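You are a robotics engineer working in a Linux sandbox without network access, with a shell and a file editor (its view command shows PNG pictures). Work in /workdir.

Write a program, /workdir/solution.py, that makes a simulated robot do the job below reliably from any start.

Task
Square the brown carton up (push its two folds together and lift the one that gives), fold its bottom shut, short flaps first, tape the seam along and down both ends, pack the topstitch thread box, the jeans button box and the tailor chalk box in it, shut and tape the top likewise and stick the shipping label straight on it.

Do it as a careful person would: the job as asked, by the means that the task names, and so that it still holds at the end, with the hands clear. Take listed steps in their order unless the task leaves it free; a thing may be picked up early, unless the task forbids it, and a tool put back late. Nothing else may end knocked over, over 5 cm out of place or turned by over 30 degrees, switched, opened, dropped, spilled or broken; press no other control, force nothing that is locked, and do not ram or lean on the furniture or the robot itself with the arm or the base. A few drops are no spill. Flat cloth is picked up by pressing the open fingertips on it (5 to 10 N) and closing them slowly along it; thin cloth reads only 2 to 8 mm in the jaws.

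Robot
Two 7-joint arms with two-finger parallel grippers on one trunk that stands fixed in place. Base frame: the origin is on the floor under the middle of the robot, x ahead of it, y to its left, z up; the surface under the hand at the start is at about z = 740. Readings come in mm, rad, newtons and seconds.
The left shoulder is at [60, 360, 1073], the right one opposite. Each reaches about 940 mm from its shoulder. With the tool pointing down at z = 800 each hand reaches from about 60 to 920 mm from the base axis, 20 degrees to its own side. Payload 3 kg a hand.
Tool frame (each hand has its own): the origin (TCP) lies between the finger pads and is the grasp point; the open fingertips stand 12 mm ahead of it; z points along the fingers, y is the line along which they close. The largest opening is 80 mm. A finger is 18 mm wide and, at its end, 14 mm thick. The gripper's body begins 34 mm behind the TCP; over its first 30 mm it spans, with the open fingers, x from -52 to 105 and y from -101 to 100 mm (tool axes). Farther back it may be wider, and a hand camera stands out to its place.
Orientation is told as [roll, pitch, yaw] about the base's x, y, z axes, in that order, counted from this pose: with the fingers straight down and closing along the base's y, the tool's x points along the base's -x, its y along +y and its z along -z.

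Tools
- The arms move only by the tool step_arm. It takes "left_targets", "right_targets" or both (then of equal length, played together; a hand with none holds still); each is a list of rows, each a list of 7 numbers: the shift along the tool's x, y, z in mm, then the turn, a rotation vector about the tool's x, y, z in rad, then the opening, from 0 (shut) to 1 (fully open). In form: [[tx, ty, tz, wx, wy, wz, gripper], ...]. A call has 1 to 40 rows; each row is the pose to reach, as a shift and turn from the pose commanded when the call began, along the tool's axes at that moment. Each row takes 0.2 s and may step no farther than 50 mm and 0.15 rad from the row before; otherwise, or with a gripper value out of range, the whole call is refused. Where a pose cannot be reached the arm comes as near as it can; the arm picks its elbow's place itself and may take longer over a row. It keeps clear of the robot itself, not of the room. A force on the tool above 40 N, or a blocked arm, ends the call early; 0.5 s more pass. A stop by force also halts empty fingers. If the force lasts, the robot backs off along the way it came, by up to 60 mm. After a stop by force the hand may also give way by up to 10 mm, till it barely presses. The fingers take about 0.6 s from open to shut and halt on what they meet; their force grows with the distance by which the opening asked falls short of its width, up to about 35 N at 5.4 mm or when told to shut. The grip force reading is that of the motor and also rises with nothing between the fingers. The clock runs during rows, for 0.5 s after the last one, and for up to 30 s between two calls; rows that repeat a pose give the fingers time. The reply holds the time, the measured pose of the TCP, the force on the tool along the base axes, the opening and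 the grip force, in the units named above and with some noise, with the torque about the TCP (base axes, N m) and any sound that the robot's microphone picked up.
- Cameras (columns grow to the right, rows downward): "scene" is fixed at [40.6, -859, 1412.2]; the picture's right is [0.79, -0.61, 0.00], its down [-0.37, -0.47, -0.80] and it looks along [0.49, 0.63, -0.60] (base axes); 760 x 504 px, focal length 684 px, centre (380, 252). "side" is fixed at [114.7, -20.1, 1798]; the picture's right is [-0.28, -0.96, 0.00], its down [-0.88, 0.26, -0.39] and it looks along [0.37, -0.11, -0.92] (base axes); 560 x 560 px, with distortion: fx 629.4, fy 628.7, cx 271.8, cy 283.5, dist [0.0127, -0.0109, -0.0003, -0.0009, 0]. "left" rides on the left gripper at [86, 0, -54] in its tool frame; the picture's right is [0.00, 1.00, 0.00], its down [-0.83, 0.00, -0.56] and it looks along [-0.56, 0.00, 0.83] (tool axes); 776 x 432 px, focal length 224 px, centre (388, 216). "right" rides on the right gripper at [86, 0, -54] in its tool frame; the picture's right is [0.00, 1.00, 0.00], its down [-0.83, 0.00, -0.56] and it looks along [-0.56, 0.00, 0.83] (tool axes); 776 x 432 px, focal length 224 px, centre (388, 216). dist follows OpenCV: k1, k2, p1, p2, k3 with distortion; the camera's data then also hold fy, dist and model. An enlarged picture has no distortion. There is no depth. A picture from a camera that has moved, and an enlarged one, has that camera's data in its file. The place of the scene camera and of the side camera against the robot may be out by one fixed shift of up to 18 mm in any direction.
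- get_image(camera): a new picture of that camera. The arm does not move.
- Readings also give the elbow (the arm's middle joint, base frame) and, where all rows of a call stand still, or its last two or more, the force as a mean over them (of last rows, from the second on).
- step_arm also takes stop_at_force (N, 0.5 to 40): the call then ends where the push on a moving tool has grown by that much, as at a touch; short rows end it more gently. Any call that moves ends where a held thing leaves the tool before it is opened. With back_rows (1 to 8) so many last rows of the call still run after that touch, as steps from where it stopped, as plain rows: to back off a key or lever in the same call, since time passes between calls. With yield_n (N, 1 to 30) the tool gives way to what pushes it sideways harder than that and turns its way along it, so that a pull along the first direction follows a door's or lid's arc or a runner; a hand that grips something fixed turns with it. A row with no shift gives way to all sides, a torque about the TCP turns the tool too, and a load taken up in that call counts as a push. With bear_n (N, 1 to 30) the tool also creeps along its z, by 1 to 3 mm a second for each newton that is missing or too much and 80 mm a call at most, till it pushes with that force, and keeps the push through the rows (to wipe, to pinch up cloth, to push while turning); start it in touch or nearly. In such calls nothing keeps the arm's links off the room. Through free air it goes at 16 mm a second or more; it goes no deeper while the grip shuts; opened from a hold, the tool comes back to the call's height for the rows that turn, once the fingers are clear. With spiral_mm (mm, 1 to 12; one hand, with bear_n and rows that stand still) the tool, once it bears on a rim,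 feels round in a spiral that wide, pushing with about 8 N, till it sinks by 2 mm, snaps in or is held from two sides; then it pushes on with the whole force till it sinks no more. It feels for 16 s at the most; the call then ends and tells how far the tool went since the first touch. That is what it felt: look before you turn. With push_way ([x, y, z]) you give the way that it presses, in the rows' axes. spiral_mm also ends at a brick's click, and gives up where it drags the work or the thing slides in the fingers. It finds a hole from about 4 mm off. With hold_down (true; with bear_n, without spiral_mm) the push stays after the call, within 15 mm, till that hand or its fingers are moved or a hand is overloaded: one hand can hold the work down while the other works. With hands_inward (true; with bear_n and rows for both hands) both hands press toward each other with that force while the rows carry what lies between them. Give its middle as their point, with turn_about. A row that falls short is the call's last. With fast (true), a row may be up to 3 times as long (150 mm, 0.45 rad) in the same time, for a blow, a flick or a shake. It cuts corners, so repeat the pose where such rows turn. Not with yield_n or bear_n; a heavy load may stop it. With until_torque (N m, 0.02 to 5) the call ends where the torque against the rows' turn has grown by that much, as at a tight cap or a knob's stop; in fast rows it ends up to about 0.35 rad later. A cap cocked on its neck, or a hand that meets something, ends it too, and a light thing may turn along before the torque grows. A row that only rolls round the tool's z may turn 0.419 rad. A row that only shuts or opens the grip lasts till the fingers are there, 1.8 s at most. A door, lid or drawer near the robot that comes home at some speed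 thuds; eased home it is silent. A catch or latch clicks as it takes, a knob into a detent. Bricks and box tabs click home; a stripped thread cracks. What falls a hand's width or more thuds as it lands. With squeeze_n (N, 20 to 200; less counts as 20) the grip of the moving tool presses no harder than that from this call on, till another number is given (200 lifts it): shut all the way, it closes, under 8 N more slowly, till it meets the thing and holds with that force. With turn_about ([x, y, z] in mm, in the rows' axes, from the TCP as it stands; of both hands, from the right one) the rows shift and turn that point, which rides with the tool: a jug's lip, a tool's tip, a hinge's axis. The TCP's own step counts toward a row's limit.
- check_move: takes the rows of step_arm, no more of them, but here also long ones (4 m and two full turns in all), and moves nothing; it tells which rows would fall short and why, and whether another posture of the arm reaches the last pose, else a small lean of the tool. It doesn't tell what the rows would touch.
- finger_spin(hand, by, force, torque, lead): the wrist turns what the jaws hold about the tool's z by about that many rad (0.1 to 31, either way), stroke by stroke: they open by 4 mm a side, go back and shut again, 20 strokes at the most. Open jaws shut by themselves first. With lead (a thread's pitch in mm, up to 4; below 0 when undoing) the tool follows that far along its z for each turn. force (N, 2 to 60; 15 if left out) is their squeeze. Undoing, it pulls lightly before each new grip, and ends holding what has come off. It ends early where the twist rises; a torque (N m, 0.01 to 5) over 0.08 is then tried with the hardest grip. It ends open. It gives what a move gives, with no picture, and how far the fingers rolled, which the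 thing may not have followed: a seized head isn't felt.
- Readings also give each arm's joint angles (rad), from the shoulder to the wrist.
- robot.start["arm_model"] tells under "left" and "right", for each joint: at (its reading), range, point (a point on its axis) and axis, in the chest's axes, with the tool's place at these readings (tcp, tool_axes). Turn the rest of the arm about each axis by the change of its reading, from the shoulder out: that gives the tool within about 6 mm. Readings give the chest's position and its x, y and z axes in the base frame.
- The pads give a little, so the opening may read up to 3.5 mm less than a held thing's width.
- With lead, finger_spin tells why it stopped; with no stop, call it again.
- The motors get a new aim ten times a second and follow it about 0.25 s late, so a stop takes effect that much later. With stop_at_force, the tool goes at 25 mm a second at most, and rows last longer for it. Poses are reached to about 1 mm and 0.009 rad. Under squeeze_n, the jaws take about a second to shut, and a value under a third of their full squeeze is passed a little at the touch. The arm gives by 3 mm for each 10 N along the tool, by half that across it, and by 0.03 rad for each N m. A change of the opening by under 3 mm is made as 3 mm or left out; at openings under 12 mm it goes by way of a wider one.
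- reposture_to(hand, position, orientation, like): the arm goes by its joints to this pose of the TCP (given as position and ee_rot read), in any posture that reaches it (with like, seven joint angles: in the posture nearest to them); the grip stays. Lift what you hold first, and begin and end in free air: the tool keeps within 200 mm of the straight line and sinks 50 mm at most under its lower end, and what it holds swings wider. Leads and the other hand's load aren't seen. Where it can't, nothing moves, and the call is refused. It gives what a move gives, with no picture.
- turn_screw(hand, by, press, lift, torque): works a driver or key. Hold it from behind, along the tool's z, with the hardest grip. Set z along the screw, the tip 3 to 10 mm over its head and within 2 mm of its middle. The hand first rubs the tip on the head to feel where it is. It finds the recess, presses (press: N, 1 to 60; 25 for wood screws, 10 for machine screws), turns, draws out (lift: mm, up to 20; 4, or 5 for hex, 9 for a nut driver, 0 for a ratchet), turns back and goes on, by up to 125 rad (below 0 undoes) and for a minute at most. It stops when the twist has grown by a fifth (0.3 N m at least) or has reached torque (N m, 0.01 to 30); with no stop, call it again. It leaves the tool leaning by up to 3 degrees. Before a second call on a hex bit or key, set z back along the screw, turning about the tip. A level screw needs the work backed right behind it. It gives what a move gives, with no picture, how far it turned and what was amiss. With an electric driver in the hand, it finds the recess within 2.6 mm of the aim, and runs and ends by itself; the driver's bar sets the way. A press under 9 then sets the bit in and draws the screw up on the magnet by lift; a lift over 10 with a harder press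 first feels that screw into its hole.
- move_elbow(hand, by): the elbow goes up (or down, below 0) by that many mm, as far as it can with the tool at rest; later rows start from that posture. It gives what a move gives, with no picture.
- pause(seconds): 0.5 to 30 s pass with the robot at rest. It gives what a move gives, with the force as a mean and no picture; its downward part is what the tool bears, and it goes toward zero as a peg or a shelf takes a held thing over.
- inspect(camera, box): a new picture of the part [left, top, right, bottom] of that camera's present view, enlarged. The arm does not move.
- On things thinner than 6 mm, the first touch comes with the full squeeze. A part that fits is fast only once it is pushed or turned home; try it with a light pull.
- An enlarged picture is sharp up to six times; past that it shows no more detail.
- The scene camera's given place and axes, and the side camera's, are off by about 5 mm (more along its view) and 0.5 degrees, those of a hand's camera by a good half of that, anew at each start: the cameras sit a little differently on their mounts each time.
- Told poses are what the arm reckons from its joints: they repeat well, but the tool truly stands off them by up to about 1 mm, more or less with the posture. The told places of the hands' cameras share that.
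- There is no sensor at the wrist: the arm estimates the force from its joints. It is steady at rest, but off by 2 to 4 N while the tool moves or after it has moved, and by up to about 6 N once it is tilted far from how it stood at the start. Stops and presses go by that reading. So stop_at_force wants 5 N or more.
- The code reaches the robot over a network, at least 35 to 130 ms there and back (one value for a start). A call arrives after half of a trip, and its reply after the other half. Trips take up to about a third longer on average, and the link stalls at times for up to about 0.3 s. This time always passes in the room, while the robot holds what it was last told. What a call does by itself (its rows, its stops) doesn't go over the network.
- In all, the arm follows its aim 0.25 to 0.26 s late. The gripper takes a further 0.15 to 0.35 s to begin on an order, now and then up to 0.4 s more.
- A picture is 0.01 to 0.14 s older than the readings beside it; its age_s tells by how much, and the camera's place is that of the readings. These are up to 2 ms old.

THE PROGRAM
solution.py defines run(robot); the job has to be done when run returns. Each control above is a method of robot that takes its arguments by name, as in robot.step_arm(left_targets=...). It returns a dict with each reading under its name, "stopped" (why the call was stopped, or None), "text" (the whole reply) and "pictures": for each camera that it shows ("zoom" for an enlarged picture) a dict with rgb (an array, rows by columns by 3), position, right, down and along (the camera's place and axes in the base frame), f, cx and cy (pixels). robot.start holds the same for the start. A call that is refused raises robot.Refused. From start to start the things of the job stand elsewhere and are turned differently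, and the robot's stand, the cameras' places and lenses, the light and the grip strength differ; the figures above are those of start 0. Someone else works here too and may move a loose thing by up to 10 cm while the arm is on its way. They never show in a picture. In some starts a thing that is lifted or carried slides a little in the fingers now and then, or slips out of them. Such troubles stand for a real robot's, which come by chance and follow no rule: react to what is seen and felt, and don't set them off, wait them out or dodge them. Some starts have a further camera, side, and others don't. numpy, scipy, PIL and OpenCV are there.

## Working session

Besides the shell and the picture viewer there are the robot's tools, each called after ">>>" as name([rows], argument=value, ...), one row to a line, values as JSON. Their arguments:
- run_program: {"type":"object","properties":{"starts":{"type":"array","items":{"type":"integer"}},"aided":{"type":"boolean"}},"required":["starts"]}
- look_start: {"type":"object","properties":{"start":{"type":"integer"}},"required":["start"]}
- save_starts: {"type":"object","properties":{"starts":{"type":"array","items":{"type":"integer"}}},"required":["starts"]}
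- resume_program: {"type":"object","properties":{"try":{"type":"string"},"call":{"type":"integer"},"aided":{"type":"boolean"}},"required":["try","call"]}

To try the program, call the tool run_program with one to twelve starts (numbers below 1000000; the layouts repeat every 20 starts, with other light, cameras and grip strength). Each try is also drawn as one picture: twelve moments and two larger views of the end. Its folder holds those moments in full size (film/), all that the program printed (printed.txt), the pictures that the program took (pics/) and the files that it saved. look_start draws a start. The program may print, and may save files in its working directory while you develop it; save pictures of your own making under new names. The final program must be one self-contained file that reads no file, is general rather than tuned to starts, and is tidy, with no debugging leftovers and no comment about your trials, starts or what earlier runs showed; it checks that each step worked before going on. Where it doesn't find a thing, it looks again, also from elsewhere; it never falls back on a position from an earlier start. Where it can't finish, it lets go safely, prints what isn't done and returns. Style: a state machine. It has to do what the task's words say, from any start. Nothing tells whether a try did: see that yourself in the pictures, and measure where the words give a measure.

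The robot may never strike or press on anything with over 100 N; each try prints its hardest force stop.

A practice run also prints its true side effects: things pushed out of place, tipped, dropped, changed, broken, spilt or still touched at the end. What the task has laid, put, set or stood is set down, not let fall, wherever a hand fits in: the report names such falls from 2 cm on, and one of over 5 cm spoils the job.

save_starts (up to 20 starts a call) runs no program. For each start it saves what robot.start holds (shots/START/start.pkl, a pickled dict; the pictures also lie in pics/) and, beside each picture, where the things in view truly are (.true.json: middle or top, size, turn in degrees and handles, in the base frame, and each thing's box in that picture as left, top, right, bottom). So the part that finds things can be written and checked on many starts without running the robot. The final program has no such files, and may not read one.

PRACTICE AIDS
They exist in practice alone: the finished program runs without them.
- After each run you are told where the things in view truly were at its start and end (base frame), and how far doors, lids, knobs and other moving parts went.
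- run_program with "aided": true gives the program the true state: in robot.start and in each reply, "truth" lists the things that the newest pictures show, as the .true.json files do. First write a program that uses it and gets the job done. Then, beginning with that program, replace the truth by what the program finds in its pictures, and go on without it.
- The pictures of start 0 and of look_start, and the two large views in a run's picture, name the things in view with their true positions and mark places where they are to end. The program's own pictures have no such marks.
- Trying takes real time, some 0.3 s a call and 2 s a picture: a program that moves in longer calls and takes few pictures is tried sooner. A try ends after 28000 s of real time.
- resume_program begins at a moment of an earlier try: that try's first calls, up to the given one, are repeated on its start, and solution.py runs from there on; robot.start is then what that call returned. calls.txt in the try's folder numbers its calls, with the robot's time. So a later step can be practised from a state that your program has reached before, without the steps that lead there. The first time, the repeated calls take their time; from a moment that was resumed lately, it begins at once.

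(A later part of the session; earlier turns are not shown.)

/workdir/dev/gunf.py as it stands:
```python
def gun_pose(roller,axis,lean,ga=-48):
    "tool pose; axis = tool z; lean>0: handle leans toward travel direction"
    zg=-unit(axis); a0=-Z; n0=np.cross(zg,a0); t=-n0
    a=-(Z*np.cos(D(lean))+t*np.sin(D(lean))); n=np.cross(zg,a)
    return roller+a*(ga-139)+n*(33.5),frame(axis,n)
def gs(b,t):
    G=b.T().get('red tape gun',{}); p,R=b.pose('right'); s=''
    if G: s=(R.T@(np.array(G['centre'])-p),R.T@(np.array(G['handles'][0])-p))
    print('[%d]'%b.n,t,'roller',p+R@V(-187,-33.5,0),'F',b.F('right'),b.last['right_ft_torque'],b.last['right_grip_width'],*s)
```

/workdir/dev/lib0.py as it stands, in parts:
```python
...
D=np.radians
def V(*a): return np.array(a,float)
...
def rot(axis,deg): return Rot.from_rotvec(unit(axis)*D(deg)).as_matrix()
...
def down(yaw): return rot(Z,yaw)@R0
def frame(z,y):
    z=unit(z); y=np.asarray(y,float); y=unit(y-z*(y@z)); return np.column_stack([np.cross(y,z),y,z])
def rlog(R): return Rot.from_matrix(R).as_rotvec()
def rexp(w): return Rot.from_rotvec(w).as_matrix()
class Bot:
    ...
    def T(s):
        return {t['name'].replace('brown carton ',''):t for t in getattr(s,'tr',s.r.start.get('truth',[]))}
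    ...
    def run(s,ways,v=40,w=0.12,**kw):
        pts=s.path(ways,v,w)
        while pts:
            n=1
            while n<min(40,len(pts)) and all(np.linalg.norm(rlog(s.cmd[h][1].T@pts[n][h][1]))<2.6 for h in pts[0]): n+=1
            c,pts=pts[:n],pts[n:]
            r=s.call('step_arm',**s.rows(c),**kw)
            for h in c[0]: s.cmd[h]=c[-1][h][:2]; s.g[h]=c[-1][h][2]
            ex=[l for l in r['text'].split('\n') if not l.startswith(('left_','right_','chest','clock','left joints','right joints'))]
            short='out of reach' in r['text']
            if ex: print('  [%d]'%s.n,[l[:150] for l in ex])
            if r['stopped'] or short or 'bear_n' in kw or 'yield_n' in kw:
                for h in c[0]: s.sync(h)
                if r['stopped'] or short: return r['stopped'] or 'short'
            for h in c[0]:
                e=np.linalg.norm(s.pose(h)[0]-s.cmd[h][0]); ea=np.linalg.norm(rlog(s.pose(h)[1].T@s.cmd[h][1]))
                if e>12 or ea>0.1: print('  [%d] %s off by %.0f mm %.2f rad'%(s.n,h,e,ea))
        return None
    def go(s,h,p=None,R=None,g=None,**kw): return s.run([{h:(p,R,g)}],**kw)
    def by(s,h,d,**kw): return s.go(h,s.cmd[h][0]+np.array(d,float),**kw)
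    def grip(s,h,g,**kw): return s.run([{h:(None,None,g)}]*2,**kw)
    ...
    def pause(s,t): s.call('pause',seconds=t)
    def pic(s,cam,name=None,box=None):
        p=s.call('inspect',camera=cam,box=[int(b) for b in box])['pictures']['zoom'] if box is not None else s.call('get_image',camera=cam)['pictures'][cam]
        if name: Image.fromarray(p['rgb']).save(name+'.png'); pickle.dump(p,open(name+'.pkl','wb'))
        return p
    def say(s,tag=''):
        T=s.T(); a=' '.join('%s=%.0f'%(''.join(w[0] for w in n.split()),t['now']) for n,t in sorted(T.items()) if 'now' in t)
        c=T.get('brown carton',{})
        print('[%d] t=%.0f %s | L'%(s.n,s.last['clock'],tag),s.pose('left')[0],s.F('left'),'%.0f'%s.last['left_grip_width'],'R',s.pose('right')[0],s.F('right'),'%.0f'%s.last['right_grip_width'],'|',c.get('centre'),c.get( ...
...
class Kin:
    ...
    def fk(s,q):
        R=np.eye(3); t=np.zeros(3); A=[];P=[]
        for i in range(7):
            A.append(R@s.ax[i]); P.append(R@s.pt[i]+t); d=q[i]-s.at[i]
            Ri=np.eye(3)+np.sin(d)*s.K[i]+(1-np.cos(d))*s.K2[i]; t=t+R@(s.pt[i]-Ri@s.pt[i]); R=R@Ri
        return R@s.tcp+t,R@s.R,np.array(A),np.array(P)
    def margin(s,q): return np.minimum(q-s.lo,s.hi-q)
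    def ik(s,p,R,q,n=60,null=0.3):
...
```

```bash
cd /workdir
cat >> dev/lib0.py <<'E'
def sweep(k,poses,q,step=0.25):
    "follow poses by IK; returns ok, least margin, joint, list of q"
    p0,Ra=k.fk(q)[:2]; Q=[]; ok=True; m=(9,0)
    for p,R in poses:
        n=int(max(np.linalg.norm(p-p0)/80,np.linalg.norm(rlog(Ra.T@R))/step))+1
        for a in np.arange(1,n+1)/n:
            q,o=k.ik(p0+a*(p-p0),Ra@rexp(a*rlog(Ra.T@R)),q,30); ok&=o; g=k.margin(q); m=min(m,(round(g.min(),2),g.argmin()+1))
        Q.append(q); p0,Ra=p,R
    return ok,m,Q
E
cat > dev/ik2.py <<'E'
exec(open('/workdir/dev/lib0.py').read())
st=pickle.load(open('/workdir/shots/7/start.pkl','rb')); k=Kin(st,'left')
for x0,y0 in ((368,-195),(368,-150),(420,-195),(420,-260),(330,-195)):
 for off in (30,45):
  for sy in (1,-1):
    R=frame(rot(Z,-off)@X,Z*sy); p=V(x0,y0,895); c=V(x0+117,y0,818)
    for yaw in (110,-70):
        c2=V(480,-260,868); P=[(p-R[:,2]*50+Z*100,R),(p-R[:,2]*50,R),(p,R)]
        for a in np.linspace(0,1,5)[1:]:
            M=rot(Y,90*a); P.append((c+Z*70+M@(p-c),M@R))
        for a in np.linspace(0,1,5)[1:]:
            M=rot(Z,yaw*a)@rot(Y,90); P.append((c+Z*70+(c2-c-Z*70)*a+M@(p-c),M@R))
        ok,m,Q=sweep(k,P,k.at); print(x0,y0,off,'camright' if R[1,0]<0 else 'camleft',yaw,ok,m,np.round(Q[2],1),np.round(Q[-1],1),k.fk(Q[1])[3][5])
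E
python3 dev/ik2.py
```

```text
368 -195 30 camleft 110 True (np.float64(0.44), np.int64(7)) [ 1.2  0.5  0.   2.2 -2.4  1.3  1.3] [ 1.5  0.5 -0.5  1.8 -0.4  0.9  1.6] [157.9 -44.9 979.3]
368 -195 30 camleft -70 False (np.float64(0.48), np.int64(5)) [ 1.2  0.5  0.   2.2 -2.4  1.3  1.3] [ 0.6  1.1  0.5  0.8 -0.   1.5 -1.8] [157.9 -44.9 979.3]
368 -195 30 camright 110 False (np.float64(0.0), np.int64(2)) [ 2.5  1.7 -1.3  1.8  2.7 -0.1  1. ] [ 2.1  1.7 -1.9  1.7  1.4  1.5  2.1] [  71.1 -124.9  872.2]
368 -195 30 camright -70 False (np.float64(0.0), np.int64(2)) [ 2.5  1.7 -1.3  1.8  2.7 -0.1  1. ] [0.7 1.1 0.4 0.7 0.1 1.5 1.3] [  71.1 -124.9  872.2]
368 -195 45 camleft 110 True (np.float64(0.11), np.int64(5)) [ 1.5  0.5 -0.3  2.3 -2.7  1.2  1.5] [ 2.   0.8 -1.1  1.8 -0.   0.8  1.5] [192.2  -7.4 982.5]
368 -195 45 camleft -70 False (np.float64(0.11), np.int64(5)) [ 1.5  0.5 -0.3  2.3 -2.7  1.2  1.5] [ 0.5  1.1  0.8  0.8  0.   1.5 -1.8] [192.2  -7.4 982.5]
368 -195 45 camright 110 False (np.float64(0.0), np.int64(2)) [-0.2  1.5  1.2  2.3  2.9  1.3 -2.8] [ 0.3  1.7  2.1  2.1  2.9  2.6 -1.6] [245.1  45.5 924.1]
368 -195 45 camright -70 False (np.float64(0.0), np.int64(2)) [-0.2  1.5  1.2  2.3  2.9  1.3 -2.8] [ 0.7  1.7  2.5  0.4  1.8 -0.6 -1.6] [245.1  45.5 924.1]
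368 -150 30 camleft 110 True (np.float64(0.43), np.int64(7)) [ 1.2  0.5  0.1  2.4 -2.4  1.3  1.3] [ 1.4  0.5 -0.4  1.8 -0.4  0.9  1.6] [156.   -3.2 980.4]
368 -150 30 camleft -70 False (np.float64(0.28), np.int64(4)) [ 1.2  0.5  0.1  2.4 -2.4  1.3  1.3] [ 0.8  1.3  0.5  0.4 -0.   1.7 -1.8] [156.   -3.2 980.4]
368 -150 30 camright 110 False (np.float64(0.0), np.int64(2)) [-0.3  1.6  1.2  2.4  2.8  1.7 -2.9] [ 0.4  1.7  2.3  2.3  2.9  2.7 -1.6] [188.4  52.8 914.8]
368 -150 30 camright -70 False (np.float64(0.0), np.int64(2)) [-0.3  1.6  1.2  2.4  2.8  1.7 -2.9] [ 1.2  0.8 -0.2  0.7  2.8 -0.5 -2.7] [188.4  52.8 914.8]
368 -150 45 camleft 110 True (np.float64(0.02), np.int64(5)) [ 1.4  0.4 -0.3  2.4 -2.7  1.3  1.6] [ 2.1  0.9 -1.2  1.8 -0.   0.8  1.5] [190.7  36.1 982.7]
368 -150 45 camleft -70 False (np.float64(0.02), np.int64(5)) [ 1.4  0.4 -0.3  2.4 -2.7  1.3  1.6] [ 0.7  1.3  0.7  0.4 -0.   1.7 -1.8] [190.7  36.1 982.7]
368 -150 45 camright 110 False (np.float64(0.0), np.int64(2)) [-0.4  1.4  1.2  2.4  2.8  1.3 -2.8] [ 0.3  1.7  2.1  2.1  2.9  2.6 -1.6] [244.5  89.9 926.2]
368 -150 45 camright -70 False (np.float64(0.0), np.int64(2)) [-0.4  1.4  1.2  2.4  2.8  1.3 -2.8] [ 0.7  1.7  2.4  0.3  1.8 -0.6 -1.7] [244.5  89.9 926.2]
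420 -195 30 camleft 110 True (np.float64(0.42), np.int64(5)) [ 1.3  0.6 -0.1  2.1 -2.4  1.2  1.3] [ 1.5  0.5 -0.5  1.8 -0.4  0.9  1.6] [208.  -48.2 980.4]
420 -195 30 camleft -70 False (np.float64(0.21), np.int64(4)) [ 1.3  0.6 -0.1  2.1 -2.4  1.2  1.3] [ 0.8  1.3  0.5  0.3 -0.   1.7 -1.8] [208.  -48.2 980.4]
420 -195 30 camright 110 False (np.float64(0.0), np.int64(2)) [ 2.4  1.7 -1.4  1.8  2.9 -0.   0.8] [ 2.1  1.7 -1.9  1.7  1.4  1.5  2.1] [ 112.4 -153.1  912.8]
420 -195 30 camright -70 False (np.float64(0.0), np.int64(2)) [ 2.4  1.7 -1.4  1.8  2.9 -0.   0.8] [0.8 1.3 0.5 0.3 0.  1.7 1.3] [ 112.4 -153.1  912.8]
420 -195 45 camleft 110 True (np.float64(0.02), np.int64(5)) [ 1.5  0.6 -0.4  2.2 -2.7  1.1  1.6] [ 2.1  0.9 -1.2  1.8  0.   0.8  1.5] [238.3 -13.2 982.9]
420 -195 45 camleft -70 False (np.float64(0.02), np.int64(5)) [ 1.5  0.6 -0.4  2.2 -2.7  1.1  1.6] [ 0.6  1.3  0.7  0.6  0.   1.7 -1.8] [238.3 -13.2 982.9]
420 -195 45 camright 110 False (np.float64(0.0), np.int64(2)) [-0.3  1.4  1.2  2.2  2.9  1.2 -2.7] [ 0.3  1.7  2.1  2.1  2.9  2.6 -1.6] [295.8  44.3 928.6]
420 -195 45 camright -70 False (np.float64(0.0), np.int64(2)) [-0.3  1.4  1.2  2.2  2.9  1.2 -2.7] [ 0.4  1.7  2.4  0.9  1.5 -0.6 -1.2] [295.8  44.3 928.6]
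420 -260 30 camleft 110 True (np.float64(0.48), np.int64(7)) [ 1.4  0.7 -0.2  1.9 -2.3  1.1  1.3] [ 1.5  0.5 -0.6  1.8 -0.3  0.9  1.6] [ 210.6 -108.7  978.9]
420 -260 30 camleft -70 False (np.float64(0.43), np.int64(4)) [ 1.4  0.7 -0.2  1.9 -2.3  1.1  1.3] [ 0.7  1.2  0.5  0.5 -0.   1.6 -1.8] [ 210.6 -108.7  978.9]
420 -260 30 camright 110 False (np.float64(0.0), np.int64(2)) [ 2.1  1.6 -1.   1.7  1.3 -0.6  1.9] [ 2.1  1.7 -1.9  1.7  1.4  1.5  2.1] [ 213.4 -103.9  813.1]
420 -260 30 camright -70 False (np.float64(0.0), np.int64(6)) [ 2.1  1.6 -1.   1.7  1.3 -0.6  1.9] [0.7 1.2 0.5 0.5 0.  1.6 1.3] [ 213.4 -103.9  813.1]
420 -260 45 camleft 110 True (np.float64(0.12), np.int64(5)) [ 1.5  0.7 -0.4  2.  -2.7  1.   1.6] [ 2.1  0.9 -1.2  1.8  0.   0.8  1.5] [241.2 -75.3 982.8]
420 -260 45 camleft -70 False (np.float64(0.12), np.int64(5)) [ 1.5  0.7 -0.4  2.  -2.7  1.   1.6] [ 0.7  1.3  0.7  0.4 -0.   1.7 -1.8] [241.2 -75.3 982.8]
420 -260 45 camright 110 False (np.float64(0.0), np.int64(2)) [ 2.3  1.7 -1.5  1.8  2.9  0.3  0.4] [ 2.2  1.7 -1.8  1.8  1.3  1.2  2.1] [ 142.2 -160.1  973.1]
420 -260 45 camright -70 False (np.float64(0.0), np.int64(2)) [ 2.3  1.7 -1.5  1.8  2.9  0.3  0.4] [0.7 1.3 0.7 0.4 0.  1.7 1.3] [ 142.2 -160.1  973.1]
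330 -195 30 camleft 110 True (np.float64(0.45), np.int64(7)) [ 1.2  0.5  0.1  2.3 -2.3  1.4  1.3] [ 1.5  0.5 -0.5  1.8 -0.4  0.9  1.6] [120.9 -43.2 978.7]
330 -195 30 camleft -70 False (np.float64(0.27), np.int64(4)) [ 1.2  0.5  0.1  2.3 -2.3  1.4  1.3] [ 0.8  1.3  0.5  0.4 -0.   1.7 -1.8] [120.9 -43.2 978.7]
330 -195 30 camright 110 False (np.float64(0.0), np.int64(2)) [-0.1  1.6  1.2  2.3  2.9  1.8 -2.9] [ 0.4  1.7  2.3  2.3  2.9  2.7 -1.6] [150.6   8.2 912.6]
330 -195 30 camright -70 False (np.float64(0.0), np.int64(2)) [-0.1  1.6  1.2  2.3  2.9  1.8 -2.9] [ 1.   1.1  0.2  0.2  2.5 -0.6 -2.5] [150.6   8.2 912.6]
330 -195 45 camleft 110 True (np.float64(0.19), np.int64(5)) [ 1.4  0.5 -0.1  2.3 -2.6  1.2  1.5] [ 2.   0.8 -1.1  1.8 -0.2  0.8  1.6] [157.9  -3.7 981.9]
330 -195 45 camleft -70 False (np.float64(0.19), np.int64(5)) [ 1.4  0.5 -0.1  2.3 -2.6  1.2  1.5] [ 0.5  1.2  0.7  0.7  0.   1.6 -1.8] [157.9  -3.7 981.9]
330 -195 45 camright 110 False (np.float64(0.0), np.int64(2)) [-0.2  1.5  1.2  2.4  2.8  1.4 -2.8] [ 0.3  1.7  2.1  2.1  2.9  2.6 -1.6] [207.7  46.2 921.2]
330 -195 45 camright -70 False (np.float64(0.0), np.int64(2)) [-0.2  1.5  1.2  2.4  2.8  1.4 -2.8] [ 0.7  1.7  2.4  0.3  1.7 -0.6 -1.7] [207.7  46.2 921.2]
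```

```bash
cd /workdir; cat > dev/e11.py <<'E'
def run(robot):
    b=Bot(robot)
    b.run([{'right':(V(450,-650,1060),down(0),1)}]); b.say('free')
    R=frame(rot(Z,-15)@X,Z); p=V(366,-165,895); c=V(485,-197,818); z=R[:,2]
    b.run([{'left':(V(400,0,1100),down(-60),0.5)},{'left':(p-z*50+Z*140,R)},{'left':(p-z*45,R)}]); print(b.last['left_joint angles']); b.pic('left','l0')
    b.go('left',p,v=10); b.grip('left',0); b.say('pinch'); b.pic('scene','s0')
    c1=V(470,-220,900); c2=V(480,-260,880)
    b.go('left',p+Z*25,v=8); b.pause(0.6); b.say('lift')
    for a in (1/3,2/3,1):
        M=rot(Y,90*a); b.go('left',c+Z*25+(c1-c-Z*25)*min(1,a*2)+M@(p-c),M@R,v=20,w=0.08); b.say('pitch')
    b.pic('scene','s1')
    for a in (1/3,2/3,1):
        M=rot(Z,110*a)@rot(Y,90); b.go('left',c1+(c2-c1)*a+M@(p-c),M@R,v=20,w=0.08); b.say('yaw')
    b.by('left',-Z*22,stop_at_force=5,v=5); b.pause(0.6); b.say('down'); b.pic('scene','s2')
    b.grip('left',0.5); b.pause(1); b.say('open'); b.by('left',Z*100); b.say('up')
    for n,t in b.T().items():
        if 'now' in t or 'carton' in n: print(n,t.get('centre'),t.get('pivot'),t.get('axis'),t.get('handles'))
E
dev/mk e11.py; tail -3 runs/017_start7/calls.txt
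```

```text
45 75.5 s step_arm
46 77.1 s pause
47 77.2 s get_image
```

>>> resume_program(try="017_start7", call=46, aided=true)

```text
start 7: the program ran to its end; ended at 114 s after 21 calls; force stops 1, the hardest at 40 N; side effects: none; picture: runs/018_start7/film.png
truly, at the start (base frame, mm): brown carton middle [485.0, -200.0, 742.0], turned -90.0 degrees; topstitch thread box middle [515.0, 164.0, 757.0], turned 78.0 degrees; brown carton inside top [440.0, -200.0, 818.0], turned -90.0 degrees; jeans button box middle [348.0, -5.0, 755.0], turned -48.0 degrees; tailor chalk box middle [327.0, 236.0, 752.0], turned 91.0 degrees; shipping label middle [595.0, 80.0, 815.0], turned -90.0 degrees; label feeder middle [621.0, 80.0, 777.0], turned -90.0 degrees; brown carton back top flap middle [574.0, -350.0, 751.0], turned to 0.0 degrees (shut 90.0, open 0.0); brown carton front top flap middle [574.0, -200.0, 742.0], turned to 0.0 degrees (shut 90.0, open 0.0); brown carton left top flap middle [570.0, -165.0, 748.0], turned to 0.0 degrees (shut 90.0, open 0.0); brown carton back wall middle [485.0, -350.0, 751.0], turned to 178.0 degrees (shut 90.0, open 0.0); carton leaflet middle [814.0, -250.0, 873.0], turned -90.0 degrees; brown carton right top flap middle [570.0, -385.0, 744.0], turned to -0.0 degrees (shut 90.0, open 0.0); brown carton left wall middle [485.0, -165.0, 748.0], turned to 2.0 degrees (shut 90.0, open 0.0); brown carton right wall middle [485.0, -385.0, 744.0], turned to 2.0 degrees (shut 90.0, open 0.0); brown carton back bottom flap middle [396.0, -350.0, 751.0], turned to 0.0 degrees (shut 90.0, open 0.0)
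truly, at the end (base frame, mm): brown carton middle [496.0, -336.0, 866.0], turned 20.0 degrees; topstitch thread box middle [515.0, 164.0, 757.0], turned 78.0 degrees; brown carton inside top [470.0, -264.0, 911.0], turned 20.0 degrees; jeans button box middle [348.0, -5.0, 755.0], turned -48.0 degrees; tailor chalk box middle [327.0, 236.0, 752.0], turned 91.0 degrees; shipping label middle [595.0, 88.0, 815.0], turned -93.0 degrees; brown carton back bottom flap middle [452.0, -188.0, 955.0], turned to -0.0 degrees (shut 90.0, open 0.0); brown carton left bottom flap middle [369.0, -300.0, 951.0], turned to 0.0 degrees (shut 90.0, open 0.0); brown carton front bottom flap middle [496.0, -336.0, 955.0], turned to 0.0 degrees (shut 90.0, open 0.0); brown carton right bottom flap middle [579.0, -224.0, 951.0], turned to -0.0 degrees (shut 90.0, open 0.0); brown carton back wall middle [452.0, -188.0, 866.0], turned to 93.7 degrees (shut 90.0, open 0.0); brown carton left wall middle [369.0, -300.0, 866.0], turned to 86.3 degrees (shut 90.0, open 0.0); brown carton right wall middle [579.0, -224.0, 866.0], turned to 86.3 degrees (shut 90.0, open 0.0); red tape gun middle [469.0, -571.0, 769.0], turned 10.0 degrees; brown carton back top flap middle [452.0, -188.0, 778.0], turned to -0.0 degrees (shut 90.0, open 0.0); brown carton left top flap middle [369.0, -300.0, 782.0], turned to 0.0 degrees (shut 90.0, open 0.0)
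truly, parts that move: brown carton back top flap turns from 90 (shut) to 0 (open) degrees: 0 at the start, 0 to 0 on the way, -0 at the end; brown carton front top flap turns from 90 (shut) to 0 (open) degrees: 0 at the start, 0 to 0 on the way, 0 at the end; brown carton left top flap turns from 90 (shut) to 0 (open) degrees: 0 at the start, 0 to 0 on the way, 0 at the end; brown carton back wall turns from 90 (shut) to 0 (open) degrees: 178 at the start, 45 to 178 on the way, 93.7 at the end; brown carton right top flap turns from 90 (shut) to 0 (open) degrees: -0 at the start, -0 to -0 on the way, -0 at the end; brown carton left wall turns from 90 (shut) to 0 (open) degrees: 2 at the start, 2 to 135 on the way, 86.3 at the end; brown carton right wall turns from 90 (shut) to 0 (open) degrees: 2 at the start, 2 to 135 on the way, 86.3 at the end; brown carton back bottom flap turns from 90 (shut) to 0 (open) degrees: 0 at the start, -2.5 to 0.9 on the way, -0 at the end
6.5 -161.7 1012.2] [-0.5  0.9 -2.1] 3 R [ 449.4 -650.1 1060.2] [ 1.3  0.8 -1.1] 80 | [410.0, -270.0, 885.0] -53.0 87 bbf=-2 btf=0 bw=92 fbf=0 lbf=0 ltf=0 lw=88 rbf=-0 rtf=-0 rw=88
  [14] ['stops so far: 1, the hardest at 40 N']
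[14] t=104 yaw | L [ 468.7 -163.  1005.5] [-1.6 -0.8 -1.1] 3 R [ 449.4 -650.1 1060.2] [ 0.6  1.1 -1.1] 80 | [446.0, -313.0, 878.0] -17.0 87 bbf=-2 btf=0 bw=93 fbf=0 lbf=0 ltf=0 lw=87 rbf=-0 rtf=-0 rw=87
  [15] ['stops so far: 1, the hardest at 40 N']
[15] t=106 yaw | L [ 424.  -198.5  999.2] [ 0.8  0.3 -0.8] 3 R [ 449.4 -650.2 1060.2] [ 0.7  1.3 -1.9] 80 | [494.0, -333.0, 872.0] 20.0 87 bbf=-2 btf=0 bw=94 fbf=0 lbf=0 ltf=0 lw=86 rbf=-0 rtf=-0 rw=86
  [16] ['stops so far: 1, the hardest at 40 N', "stopped in row 5 (left hand): the force on the tool changed by as much as was asked; the commanded pose now lies on the row's line, as far along as th"]
[17] t=109 down | L [ 423.9 -199.   985.9] [1.8 0.1 3. ] 3 R [ 449.3 -650.2 1060.2] [ 0.5  1.  -1.8] 80 | [496.0, -336.0, 867.0] 20.0 90 bbf=-0 btf=-0 bw=94 fbf=0 lbf=0 ltf=0 lw=86 rbf=-0 rtf=-0 rw=86
  [19] ['stops so far: 1, the hardest at 40 N']
[20] t=112 open | L [ 423.9 -199.   985.9] [1.9 0.1 2.9] 40 R [ 449.3 -650.2 1060.2] [ 0.5  1.  -1.8] 80 | [496.0, -336.0, 866.0] 20.0 90 bbf=-0 btf=-0 bw=94 fbf=0 lbf=0 ltf=0 lw=86 rbf=-0 rtf=-0 rw=86
  [21] ['stops so far: 1, the hardest at 40 N']
[21] t=114 up | L [ 424.3 -199.2 1086.2] [-1.   0.9  0.3] 40 R [ 449.4 -650.3 1060.1] [ 0.6  1.  -1.9] 80 | [496.0, -336.0, 866.0] 20.0 90 bbf=-0 btf=-0 bw=94 fbf=0 lbf=0 ltf=0 lw=86 rbf=-0 rw=86
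brown carton [496.0, -336.0, 866.0] None None None
back bottom flap [452.0, -188.0, 955.0] [452.0, -188.0, 917.0] [0.94, 0.34, 0.0] [[485.0, -176.0, 985.0]]
left bottom flap [369.0, -300.0, 951.0] [369.0, -300.0, 913.0] [-0.28, 0.96, 0.0] [[362.0, -277.0, 981.0]]
front bottom flap [496.0, -336.0, 955.0] [496.0, -336.0, 917.0] [-0.94, -0.34, 0.0] [[462.0, -348.0, 985.0]]
right bottom flap [579.0, -224.0, 951.0] [579.0, -224.0, 913.0] [0.28, -0.96, 0.0] [[586.0, -247.0, 981.0]]
back wall [452.0, -188.0, 866.0] [556.0, -152.0, 866.0] [0.0, 0.0, 1.0] None
left wall [369.0, -300.0, 866.0] [349.0, -228.0, 866.0] [0.0, 0.0, 1.0] None
right wall [579.0, -224.0, 866.0] [599.0, -296.0, 866.0] [0.0, 0.0, 1.0] None
back top flap [452.0, -188.0, 778.0] [452.0, -188.0, 816.0] [-0.94, -0.34, 0.0] [[452.0, -188.0, 748.0]]
left top flap [369.0, -300.0, 782.0] [369.0, -300.0, 820.0] [0.28, -0.96, 0.0] [[369.0, -300.0, 752.0]]
```

```bash
cd /workdir
sed -i "s/'clock','left joints'/'clock','stops so','left joints'/" dev/lib0.py
cat > dev/e12.py <<'E'
def run(robot):
    b=Bot(robot); C=V(474,-262,0); e1=rot(Z,20)@X; e2=np.cross(Z,e1)
    pl=C+e2*77+Z*985; Rl=rot(e1,0)@down(20)
    b.run([{'left':(pl+Z*100,Rl,0.4)},{'left':(pl,)}]); b.grip('left',0); b.say('hold')
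    H=C-e2*77+Z*917; out=-e2; Rr=down(110)
    def tip(a,r=55):
        d=out*np.sin(D(a))+Z*np.cos(D(a)); n=-out*np.cos(D(a))+Z*np.sin(D(a))
        return H+d*r+n*2-out*9+Z*12
    b.run([{'right':(tip(-10)+Z*100,Rr,0)},{'right':(tip(-10),)}]); b.pause(0.6); b.say('in'); print(b.last['right_joint angles'],b.last['left_joint angles'])
    a=-10
    for m in (20,45,70,90,110):
        b.run([{'right':(tip(x),)} for x in np.linspace(a,m,6)],v=8); b.pause(0.6); b.say('to %d'%m)
        if m==90: b.pic('scene','s0')
        a=max(-10,m-65); b.run([{'right':(tip(x),)} for x in np.linspace(m,a,6)],v=8); b.pause(0.6); b.say('  back')
    b.by('right',Z*100); b.pause(10); b.say('end'); b.pic('scene','s1')
E
dev/mk e12.py; tail -1 runs/018_start7/calls.txt
```

```text
67 113.7 s step_arm
```

>>> resume_program(try="018_start7", call=67, aided=true)

```text
start 7: the program ran to its end; ended at 179 s after 28 calls; force stops 2, the hardest at 59 N; side effects: kit carton back bottom is still touched; picture: runs/019_start7/film.png
truly, at the start (base frame, mm): brown carton middle [485.0, -200.0, 742.0], turned -90.0 degrees; topstitch thread box middle [515.0, 164.0, 757.0], turned 78.0 degrees; brown carton inside top [440.0, -200.0, 818.0], turned -90.0 degrees; jeans button box middle [348.0, -5.0, 755.0], turned -48.0 degrees; tailor chalk box middle [327.0, 236.0, 752.0], turned 91.0 degrees; shipping label middle [595.0, 80.0, 815.0], turned -90.0 degrees; label feeder middle [621.0, 80.0, 777.0], turned -90.0 degrees; brown carton back top flap middle [574.0, -350.0, 751.0], turned to 0.0 degrees (shut 90.0, open 0.0); brown carton front top flap middle [574.0, -200.0, 742.0], turned to 0.0 degrees (shut 90.0, open 0.0); brown carton left top flap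 middle [570.0, -165.0, 748.0], turned to 0.0 degrees (shut 90.0, open 0.0); brown carton back wall middle [485.0, -350.0, 751.0], turned to 178.0 degrees (shut 90.0, open 0.0); carton leaflet middle [814.0, -250.0, 873.0], turned -90.0 degrees; brown carton right top flap middle [570.0, -385.0, 744.0], turned to -0.0 degrees (shut 90.0, open 0.0); brown carton left wall middle [485.0, -165.0, 748.0], turned to 2.0 degrees (shut 90.0, open 0.0); brown carton right wall middle [485.0, -385.0, 744.0], turned to 2.0 degrees (shut 90.0, open 0.0); brown carton back bottom flap middle [396.0, -350.0, 751.0], turned to 0.0 degrees (shut 90.0, open 0.0)
truly, at the end (base frame, mm): brown carton middle [485.0, -312.0, 866.0], turned 20.0 degrees; topstitch thread box middle [515.0, 164.0, 757.0], turned 78.0 degrees; brown carton inside top [458.0, -240.0, 911.0], turned 20.0 degrees; jeans button box middle [348.0, -5.0, 755.0], turned -48.0 degrees; tailor chalk box middle [327.0, 236.0, 752.0], turned 91.0 degrees; shipping label middle [595.0, 88.0, 815.0], turned -93.0 degrees; brown carton back bottom flap middle [447.0, -170.0, 955.0], turned to 10.0 degrees (shut 90.0, open 0.0); brown carton back wall middle [444.0, -164.0, 866.0], turned to 95.1 degrees (shut 90.0, open 0.0); brown carton front bottom flap middle [485.0, -312.0, 955.0], turned to 0.0 degrees (shut 90.0, open 0.0); brown carton right bottom flap middle [570.0, -199.0, 951.0], turned to -0.0 degrees (shut 90.0, open 0.0); brown carton left bottom flap middle [360.0, -277.0, 951.0], turned to 0.0 degrees (shut 90.0, open 0.0); brown carton right wall middle [570.0, -199.0, 866.0], turned to 84.9 degrees (shut 90.0, open 0.0); brown carton left wall middle [360.0, -277.0, 866.0], turned to 84.9 degrees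 (shut 90.0, open 0.0); brown carton back top flap middle [444.0, -165.0, 778.0], turned to 1.3 degrees (shut 90.0, open 0.0); brown carton right top flap middle [570.0, -199.0, 782.0], turned to -0.0 degrees (shut 90.0, open 0.0); brown carton left top flap middle [360.0, -277.0, 782.0], turned to 0.0 degrees (shut 90.0, open 0.0)
truly, parts that move: brown carton back top flap turns from 90 (shut) to 0 (open) degrees: 0 at the start, 0 to 2.9 on the way, 1.3 at the end; brown carton front top flap turns from 90 (shut) to 0 (open) degrees: 0 at the start, 0 to 0 on the way, 0 at the end; brown carton left top flap turns from 90 (shut) to 0 (open) degrees: 0 at the start, 0 to 0 on the way, 0 at the end; brown carton back wall turns from 90 (shut) to 0 (open) degrees: 178 at the start, 87.9 to 178 on the way, 95.1 at the end; brown carton right top flap turns from 90 (shut) to 0 (open) degrees: -0 at the start, -0 to -0 on the way, -0 at the end; brown carton left wall turns from 90 (shut) to 0 (open) degrees: 2 at the start, 2 to 92.1 on the way, 84.9 at the end; brown carton right wall turns from 90 (shut) to 0 (open) degrees: 2 at the start, 2 to 92.1 on the way, 84.9 at the end; brown carton back bottom flap turns from 90 (shut) to 0 (open) degrees: 0 at the start, -2.5 to 10.4 on the way, 10 at the end
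 20.0 90 bbf=5 btf=1 bw=95 fbf=0 lbf=0 ltf=0 lw=85 rbf=-0 rtf=-0 rw=85
[1.37, -0.803, -1.133, 2.4, -0.703, 1.23, -1.274] [-1.365, -0.827, 2.026, 1.555, 0.719, 1.326, 0.902]
  [5] ['stopped in row 5 (right hand): the force on the tool passed its limit at 44 N (the readings are from after the stop) (hand on the other arm); the comm']
[6] t=127 to 20 | L [ 444.3 -174.3  982.6] [0.7 4.  5.4] 3 R [ 499.1 -316.1 1039. ] [ 0.4 -3.2  5.9] 0 | [484.0, -310.0, 866.0] 20.0 90 bbf=10 btf=3 bw=95 fbf=0 lbf=0 ltf=0 lw=85 rbf=-0 rtf=-0 rw=85
[8] t=132   back | L [ 443.6 -173.2  982.6] [-7.6 12.1  5.9] 3 R [ 496.5 -323.2  983.1] [  5.7 -15.8   3.2] 0 | [484.0, -310.0, 866.0] 20.0 90 bbf=9 btf=2 bw=95 fbf=0 lbf=0 ltf=0 lw=85 rbf=-0 rtf=-0 rw=85
[10] t=136 to 45 | L [ 444.6 -175.8  982.4] [-0.5  3.1  4.2] 3 R [ 510.7 -365.2  968. ] [ 0.6 -0.3  0.2] 0 | [485.0, -312.0, 866.0] 20.0 90 bbf=10 btf=1 bw=95 fbf=0 lbf=0 ltf=0 lw=85 rbf=-0 rtf=-0 rw=85
[12] t=140   back | L [ 443.9 -173.1  982.8] [-7.3 12.8  7. ] 3 R [ 496.5 -323.3  983.1] [  5.5 -13.2   3.9] 0 | [485.0, -310.0, 866.0] 20.0 90 bbf=9 btf=2 bw=95 fbf=0 lbf=0 ltf=0 lw=85 rbf=-0 rtf=-0 rw=85
[14] t=144 to 70 | L [ 444.3 -176.1  982.6] [-0.2 -0.1  3.1] 3 R [ 515.4 -378.1  949.5] [-0.2  0.6 -0.7] 0 | [485.0, -312.0, 866.0] 20.0 90 bbf=10 btf=1 bw=95 fbf=0 lbf=0 ltf=0 lw=85 rbf=-0 rtf=-0 rw=85
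[16] t=148   back | L [ 444.3 -176.1  982.6] [-0.2 -0.   3.2] 3 R [ 499.7 -332.2  982.6] [ 0.9 -0.3 -0.4] 0 | [485.0, -312.0, 866.0] 20.0 90 bbf=10 btf=1 bw=95 fbf=0 lbf=0 ltf=0 lw=85 rbf=-0 rtf=-0 rw=85
[18] t=153 to 90 | L [ 444.3 -176.1  982.6] [-0.3 -0.1  3.2] 3 R [ 517.1 -382.1  930.6] [ 0.3  1.4 -0.5] 0 | [485.0, -312.0, 866.0] 20.0 90 bbf=10 btf=1 bw=95 fbf=0 lbf=0 ltf=0 lw=85 rbf=-0 rtf=-0 rw=85
[21] t=158   back | L [ 444.3 -176.1  982.6] [-0.1 -0.1  3.3] 3 R [ 505.2 -349.6  978.4] [-0.3  1.3 -0.8] 0 | None None None bbf=10 btf=1 bw=95 fbf=0 lbf=0 ltf=0 lw=85 rbf=-0 rtf=-0 rw=85
[23] t=163 to 110 | L [ 444.3 -176.1  982.6] [-0.1  0.1  3.6] 3 R [ 516.  -380.1  911.8] [0.9 0.3 0.5] 0 | None None None bbf=10 btf=1 bw=95 fbf=0 lbf=0 ltf=0 lw=85 rbf=-0 rtf=-0 rw=85
[25] t=167   back | L [ 444.3 -176.1  982.6] [-0.1  0.   3.6] 3 R [ 510.8 -365.2  968.3] [ 0.8 -0.4 -1.4] 0 | None None None bbf=10 btf=1 bw=95 fbf=0 lbf=0 ltf=0 lw=85 rbf=-0 rtf=-0 rw=85
[27] t=178 end | L [ 444.3 -176.2  982.6] [-0.2  0.1  3.6] 3 R [ 509.7 -362.5 1068.2] [1.  0.3 0.1] 0 | None None None bbf=10 btf=1 bw=95 fbf=0 lbf=0 ltf=0 lw=85 rbf=-0 rtf=-0 rw=85
```

```bash
cd /workdir
cat > dev/flap.py <<'E'
def flap_pose(H,out,a,r,R,w=40):
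    "TCP so that the inner fingertip lies on the outer face of a flap (hinge H) folded by a"
    d=-out*np.sin(D(a))+Z*np.cos(D(a)); n=out*np.cos(D(a))+Z*np.sin(D(a))
    y=R[:,1]*-np.sign(R[:,1]@out); e=[y*k+R[:,2]*12 for k in (w,w+14)]
    return H+d*(r-(e[0]+e[1])@d/2)+n*(2-min(k@n for k in e))
E
cat > dev/e13.py <<'E'
exec_=None
def run(robot):
    b=Bot(robot); b.say('0')
    b.by('left',V(10,20,-25)); b.by('left',-Z*25,stop_at_force=5,v=5); b.grip('left',0.5); b.pause(1); b.by('left',Z*100); b.say('up')
    T=b.T(); C=(np.array(T['brown carton']['centre'])+T['back wall']['centre'])/2; C[2]=913; print(C)
    Rs={'left':rot(X,-30)@down(0),'right':rot(X,30)@down(0)}; outs={'left':Y,'right':-Y}
    def st(a,up=0,back=0): return {h:(flap_pose(C+outs[h]*112,outs[h],a,np.interp(a,[0,90,135],[55,48,36]),Rs[h])+Z*up+outs[h]*back,Rs[h],1) for h in Rs}
    b.run([st(0,100,30),st(0,0,12)]); b.pause(0.6); b.say('in'); a=0
    for m in (20,45,70,90,110,125,140):
        b.run([st(x) for x in np.linspace(a,m,6)],v=8); b.pause(0.6); b.say('to %d'%m)
        if m in(90,140): b.pic('scene','s%d'%m)
        a=max(-5,m-60); b.run([st(x) for x in np.linspace(m,a,6)],v=8); b.pause(0.6); b.say('  back')
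    b.run([st(60,80,40)]); b.pause(10); b.say('end'); b.pic('scene','s1')
E
cat dev/flap.py dev/gunf.py >> dev/lib0.py; dev/mk e13.py; cat runs/018_start7/printed.txt | head -20
```

```text
  [1] ['stops so far: 1, the hardest at 40 N']
[1] t=80 free | L [ 486.6   80.4 1020.8] [-1.3  2.4  0.3] 64 R [ 449.2 -649.8 1059.4] [ 0.  -0.1 -1.4] 80 | [485.0, -200.0, 742.0] -90.0 0 bbf=0 btf=0 bw=88 fbf=0 ftf=0 lbf=0 ltf=0 lw=92 rw=92
  [2] ['stops so far: 1, the hardest at 40 N']
[-1.059, -0.653, 2.456, 2.251, -1.766, 1.101, 1.332]
  [4] ['stops so far: 1, the hardest at 40 N']
  [5] ['stops so far: 1, the hardest at 40 N']
[5] t=90 pinch | L [ 366.3 -165.1  895.2] [-3.7 -1.5 -0.1] 3 R [ 449.3 -650.2 1060.2] [ 0.5  0.8 -0.4] 80 | [485.0, -200.0, 742.0] -90.0 0 bbf=0 btf=0 bw=88 fbf=0 ftf=0 lbf=0 ltf=0 lw=92 rbf=-0 rw=92
  [7] ['stops so far: 1, the hardest at 40 N']
[8] t=93 lift | L [ 366.  -164.8  919.7] [ 0.2  1.1 -1.8] 3 R [ 449.3 -650.2 1060.2] [ 0.3  0.9 -0.4] 80 | [481.0, -196.0, 764.0] -90.0 2 bbf=1 btf=0 bw=89 fbf=0 ftf=0 lbf=0 ltf=0 lw=91 rbf=-0 rw=91
  [9] ['stops so far: 1, the hardest at 40 N']
[9] t=95 pitch | L [ 410.9 -180.7 1007.6] [-0.8  1.5 -0.6] 3 R [ 449.3 -650.2 1060.2] [ 0.6  0.9 -0.2] 80 | [434.0, -210.0, 815.0] -90.0 31 bbf=1 btf=0 bw=90 fbf=0 ftf=0 lbf=0 ltf=0 lw=90 rbf=-0 rw=90
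  [10] ['stops so far: 1, the hardest at 40 N']
[10] t=97 pitch | L [ 477.2 -188.  1041.8] [-2.4  2.5 -0.3] 3 R [ 449.3 -650.1 1060.3] [ 0.9  0.9 -0.1] 80 | [406.0, -215.0, 860.0] -90.0 59 bbf=-1 btf=0 bw=91 fbf=0 lbf=0 ltf=0 lw=89 rbf=-0 rtf=-0 rw=89
  [11] ['stops so far: 1, the hardest at 40 N']
[11] t=99 pitch | L [ 547.  -188.4 1019.2] [-1.7  1.7 -1. ] 3 R [ 449.2 -650.1 1060.3] [ 1.2  0.6 -0.3] 80 | [397.0, -216.0, 892.0] -90.0 87 bbf=-2 btf=0 bw=91 fbf=0 lbf=0 ltf=0 lw=89 rbf=-0 rtf=-0 rw=89
  [13] ['stops so far: 1, the hardest at 40 N']
[13] t=102 yaw | L [ 516.5 -161.7 1012.2] [-0.5  0.9 -2.1] 3 R [ 449.4 -650.1 1060.2] [ 1.3  0.8 -1.1] 80 | [410.0, -270.0, 885.0] -53.0 87 bbf=-2 btf=0 bw=92 fbf=0 lbf=0 ltf=0 lw=88 rbf=-0 rtf=-0 rw=88
  [14] ['stops so far: 1, the hardest at 40 N']
[14] t=104 yaw | L [ 468.7 -163.  1005.5] [-1.6 -0.8 -1.1] 3 R [ 449.4 -650.1 1060.2] [ 0.6  1.1 -1.1] 80 | [446.0, -313.0, 878.0] -17.0 87 bbf=-2 btf=0 bw=93 fbf=0 lbf=0 ltf=0 lw=87 rbf=-0 rtf=-0 rw=87
  [15] ['stops so far: 1, the hardest at 40 N']
```

>>> resume_program(try="018_start7", call=58, aided=true)

```text
start 7: the program ran to its end; ended at 181 s after 40 calls; force stops 0; side effects: none; picture: runs/020_start7/film.png
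truly, at the start (base frame, mm): brown carton middle [485.0, -200.0, 742.0], turned -90.0 degrees; topstitch thread box middle [515.0, 164.0, 757.0], turned 78.0 degrees; brown carton inside top [440.0, -200.0, 818.0], turned -90.0 degrees; jeans button box middle [348.0, -5.0, 755.0], turned -48.0 degrees; tailor chalk box middle [327.0, 236.0, 752.0], turned 91.0 degrees; shipping label middle [595.0, 80.0, 815.0], turned -90.0 degrees; label feeder middle [621.0, 80.0, 777.0], turned -90.0 degrees; brown carton back top flap middle [574.0, -350.0, 751.0], turned to 0.0 degrees (shut 90.0, open 0.0); brown carton front top flap middle [574.0, -200.0, 742.0], turned to 0.0 degrees (shut 90.0, open 0.0); brown carton left top flap middle [570.0, -165.0, 748.0], turned to 0.0 degrees (shut 90.0, open 0.0); brown carton back wall middle [485.0, -350.0, 751.0], turned to 178.0 degrees (shut 90.0, open 0.0); carton leaflet middle [814.0, -250.0, 873.0], turned -90.0 degrees; brown carton right top flap middle [570.0, -385.0, 744.0], turned to -0.0 degrees (shut 90.0, open 0.0); brown carton left wall middle [485.0, -165.0, 748.0], turned to 2.0 degrees (shut 90.0, open 0.0); brown carton right wall middle [485.0, -385.0, 744.0], turned to 2.0 degrees (shut 90.0, open 0.0); brown carton back bottom flap middle [396.0, -350.0, 751.0], turned to 0.0 degrees (shut 90.0, open 0.0)
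truly, at the end (base frame, mm): brown carton middle [405.0, -195.0, 866.0], turned -90.0 degrees; topstitch thread box middle [515.0, 164.0, 757.0], turned 78.0 degrees; brown carton inside top [481.0, -194.0, 911.0], turned -90.0 degrees; jeans button box middle [348.0, -5.0, 755.0], turned -48.0 degrees; tailor chalk box middle [327.0, 236.0, 752.0], turned 91.0 degrees; shipping label middle [595.0, 88.0, 815.0], turned -93.0 degrees; brown carton right bottom flap middle [483.0, -270.0, 921.0], turned to 77.5 degrees (shut 90.0, open 0.0); brown carton left bottom flap middle [480.0, -121.0, 921.0], turned to 77.9 degrees (shut 90.0, open 0.0); brown carton right wall middle [482.0, -308.0, 866.0], turned to 88.7 degrees (shut 90.0, open 0.0); brown carton left wall middle [481.0, -84.0, 866.0], turned to 88.7 degrees (shut 90.0, open 0.0); brown carton front bottom flap middle [405.0, -195.0, 955.0], turned to 0.0 degrees (shut 90.0, open 0.0); brown carton back bottom flap middle [558.0, -197.0, 955.0], turned to -0.0 degrees (shut 90.0, open 0.0); brown carton back wall middle [558.0, -197.0, 866.0], turned to 91.3 degrees (shut 90.0, open 0.0); brown carton right top flap middle [482.0, -308.0, 782.0], turned to -0.0 degrees (shut 90.0, open 0.0); brown carton left top flap middle [481.0, -84.0, 782.0], turned to 0.0 degrees (shut 90.0, open 0.0); brown carton back top flap middle [558.0, -197.0, 778.0], turned to 0.8 degrees (shut 90.0, open 0.0)
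truly, parts that move: brown carton back top flap turns from 90 (shut) to 0 (open) degrees: 0 at the start, 0 to 0.9 on the way, 0.8 at the end; brown carton front top flap turns from 90 (shut) to 0 (open) degrees: 0 at the start, 0 to 1 on the way, 1 at the end; brown carton left top flap turns from 90 (shut) to 0 (open) degrees: 0 at the start, 0 to 0 on the way, 0 at the end; brown carton back wall turns from 90 (shut) to 0 (open) degrees: 178 at the start, 87.9 to 178 on the way, 91.3 at the end; brown carton right top flap turns from 90 (shut) to 0 (open) degrees: -0 at the start, -0 to -0 on the way, -0 at the end; brown carton left wall turns from 90 (shut) to 0 (open) degrees: 2 at the start, 2 to 92.1 on the way, 88.7 at the end; brown carton right wall turns from 90 (shut) to 0 (open) degrees: 2 at the start, 2 to 92.1 on the way, 88.7 at the end; brown carton back bottom flap turns from 90 (shut) to 0 (open) degrees: 0 at the start, -2.5 to 0.9 on the way, -0 at the end
91 fbf=0 ftf=0 lbf=44 ltf=0 lw=89 rbf=43 rtf=-0 rw=89
[15] t=126   back | L [481.2 -24.3 953.9] [-1.   2.6  0.8] 80 R [ 481.1 -367.3  954.4] [ 0.6  1.7 -2.2] 80 | [404.0, -194.0, 866.0] -90.0 90 bbf=-0 bw=91 fbf=0 lbf=21 ltf=0 lw=89 rbf=20 rtf=-0 rw=89
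[17] t=130 to 70 | L [481.1 -82.8 922. ] [1.6 0.3 5.2] 80 R [ 481.1 -308.3  921.7] [-0.6  0.9  4.3] 80 | [404.0, -194.0, 866.0] -90.0 90 bbf=-0 btf=1 bw=91 fbf=0 lbf=67 ltf=0 lw=89 rbf=68 rtf=-0 rw=89
[19] t=134   back | L [481.4 -40.  954.8] [-0.2  0.3 -0.6] 80 R [ 480.7 -352.1  954.8] [ 1.5  1.1 -1.6] 80 | [404.0, -194.0, 866.0] -90.0 90 bbf=-0 bw=91 fbf=0 ftf=1 lbf=34 ltf=0 lw=89 rbf=34 rtf=-0 rw=89
[21] t=138 to 90 | L [480.8 -85.9 907.2] [-2.8  2.2  3.3] 80 R [ 480.6 -305.5  906.6] [2.7 1.7 4.2] 80 | [404.0, -194.0, 866.0] -90.0 90 bbf=-0 bw=91 fbf=0 ftf=1 lbf=87 ltf=0 lw=89 rbf=88 rtf=-0 rw=89
[24] t=143   back | L [480.7 -58.7 948.3] [-0.2  1.3 -2.6] 80 R [ 480.6 -332.3  948.3] [-1.3  2.8 -2.4] 80 | [404.0, -194.0, 866.0] -90.0 90 bbf=-0 bw=91 fbf=0 ftf=1 lbf=47 ltf=0 lw=89 rbf=47 rtf=-0 rw=89
[26] t=147 to 110 | L [480.9 -81.1 894. ] [ 0.3 -1.9  3. ] 80 R [ 480.6 -310.1  893.2] [0.3 4.6 2.4] 80 | [404.0, -194.0, 866.0] -90.0 90 bbf=-0 btf=0 bw=91 fbf=0 lbf=107 ltf=0 lw=89 rbf=108 rtf=-0 rw=89
[28] t=152   back | L [481.8 -73.  935.5] [-0.4 -0.2 -0.4] 80 R [ 480.8 -317.   935.4] [ 0.3  0.6 -1. ] 80 | [404.0, -194.0, 866.0] -90.0 90 bbf=-0 btf=1 bw=91 fbf=0 lbf=58 ltf=0 lw=89 rbf=58 rtf=-0 rw=89
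[30] t=156 to 125 | L [480.9 -74.7 885.4] [-0.2 -3.6  3.7] 80 R [ 480.4 -315.9  884.7] [1.5 6.3 1.2] 80 | [404.0, -194.0, 866.0] -90.0 90 bbf=-0 btf=1 bw=91 fbf=0 lbf=123 ltf=0 lw=89 rbf=123 rtf=-0 rw=89
[32] t=160   back | L [481.6 -80.3 923.4] [-0.7 -0.1 -2. ] 80 R [ 480.9 -309.8  923.5] [-0.9  0.9 -1.3] 80 | [405.0, -194.0, 866.0] -90.0 90 bbf=-0 btf=1 bw=91 fbf=0 lbf=67 ltf=0 lw=89 rbf=68 rtf=-0 rw=89
[34] t=164 to 140 | L [481.  -67.7 878.2] [-0.6 -3.8  1.2] 80 R [ 480.5 -323.   878. ] [-0.4  6.4  0.3] 80 | [404.0, -195.0, 866.0] -90.0 90 bbf=-0 btf=1 bw=91 fbf=0 lbf=139 ltf=0 lw=89 rbf=138 rtf=-0 rw=89
[37] t=168   back | L [481.4 -83.5 912.8] [ 0.2  0.7 -1.2] 80 R [ 480.6 -306.8  912.8] [-0.5  0.9 -1.2] 80 | [405.0, -195.0, 866.0] -90.0 90 bbf=-0 btf=1 bw=91 fbf=0 lbf=80 ltf=0 lw=89 rbf=80 rtf=-0 rw=89
[39] t=180 end | L [ 480.8  -40.1 1007.4] [-0.  -0.1 -0.8] 80 R [ 480.8 -351.3 1006.9] [-0.7  1.1 -1.5] 80 | [405.0, -195.0, 866.0] -90.0 90 bbf=-0 btf=1 bw=91 fbf=0 lbf=78 ltf=0 lw=89 rbf=78 rtf=-0 rw=89
```

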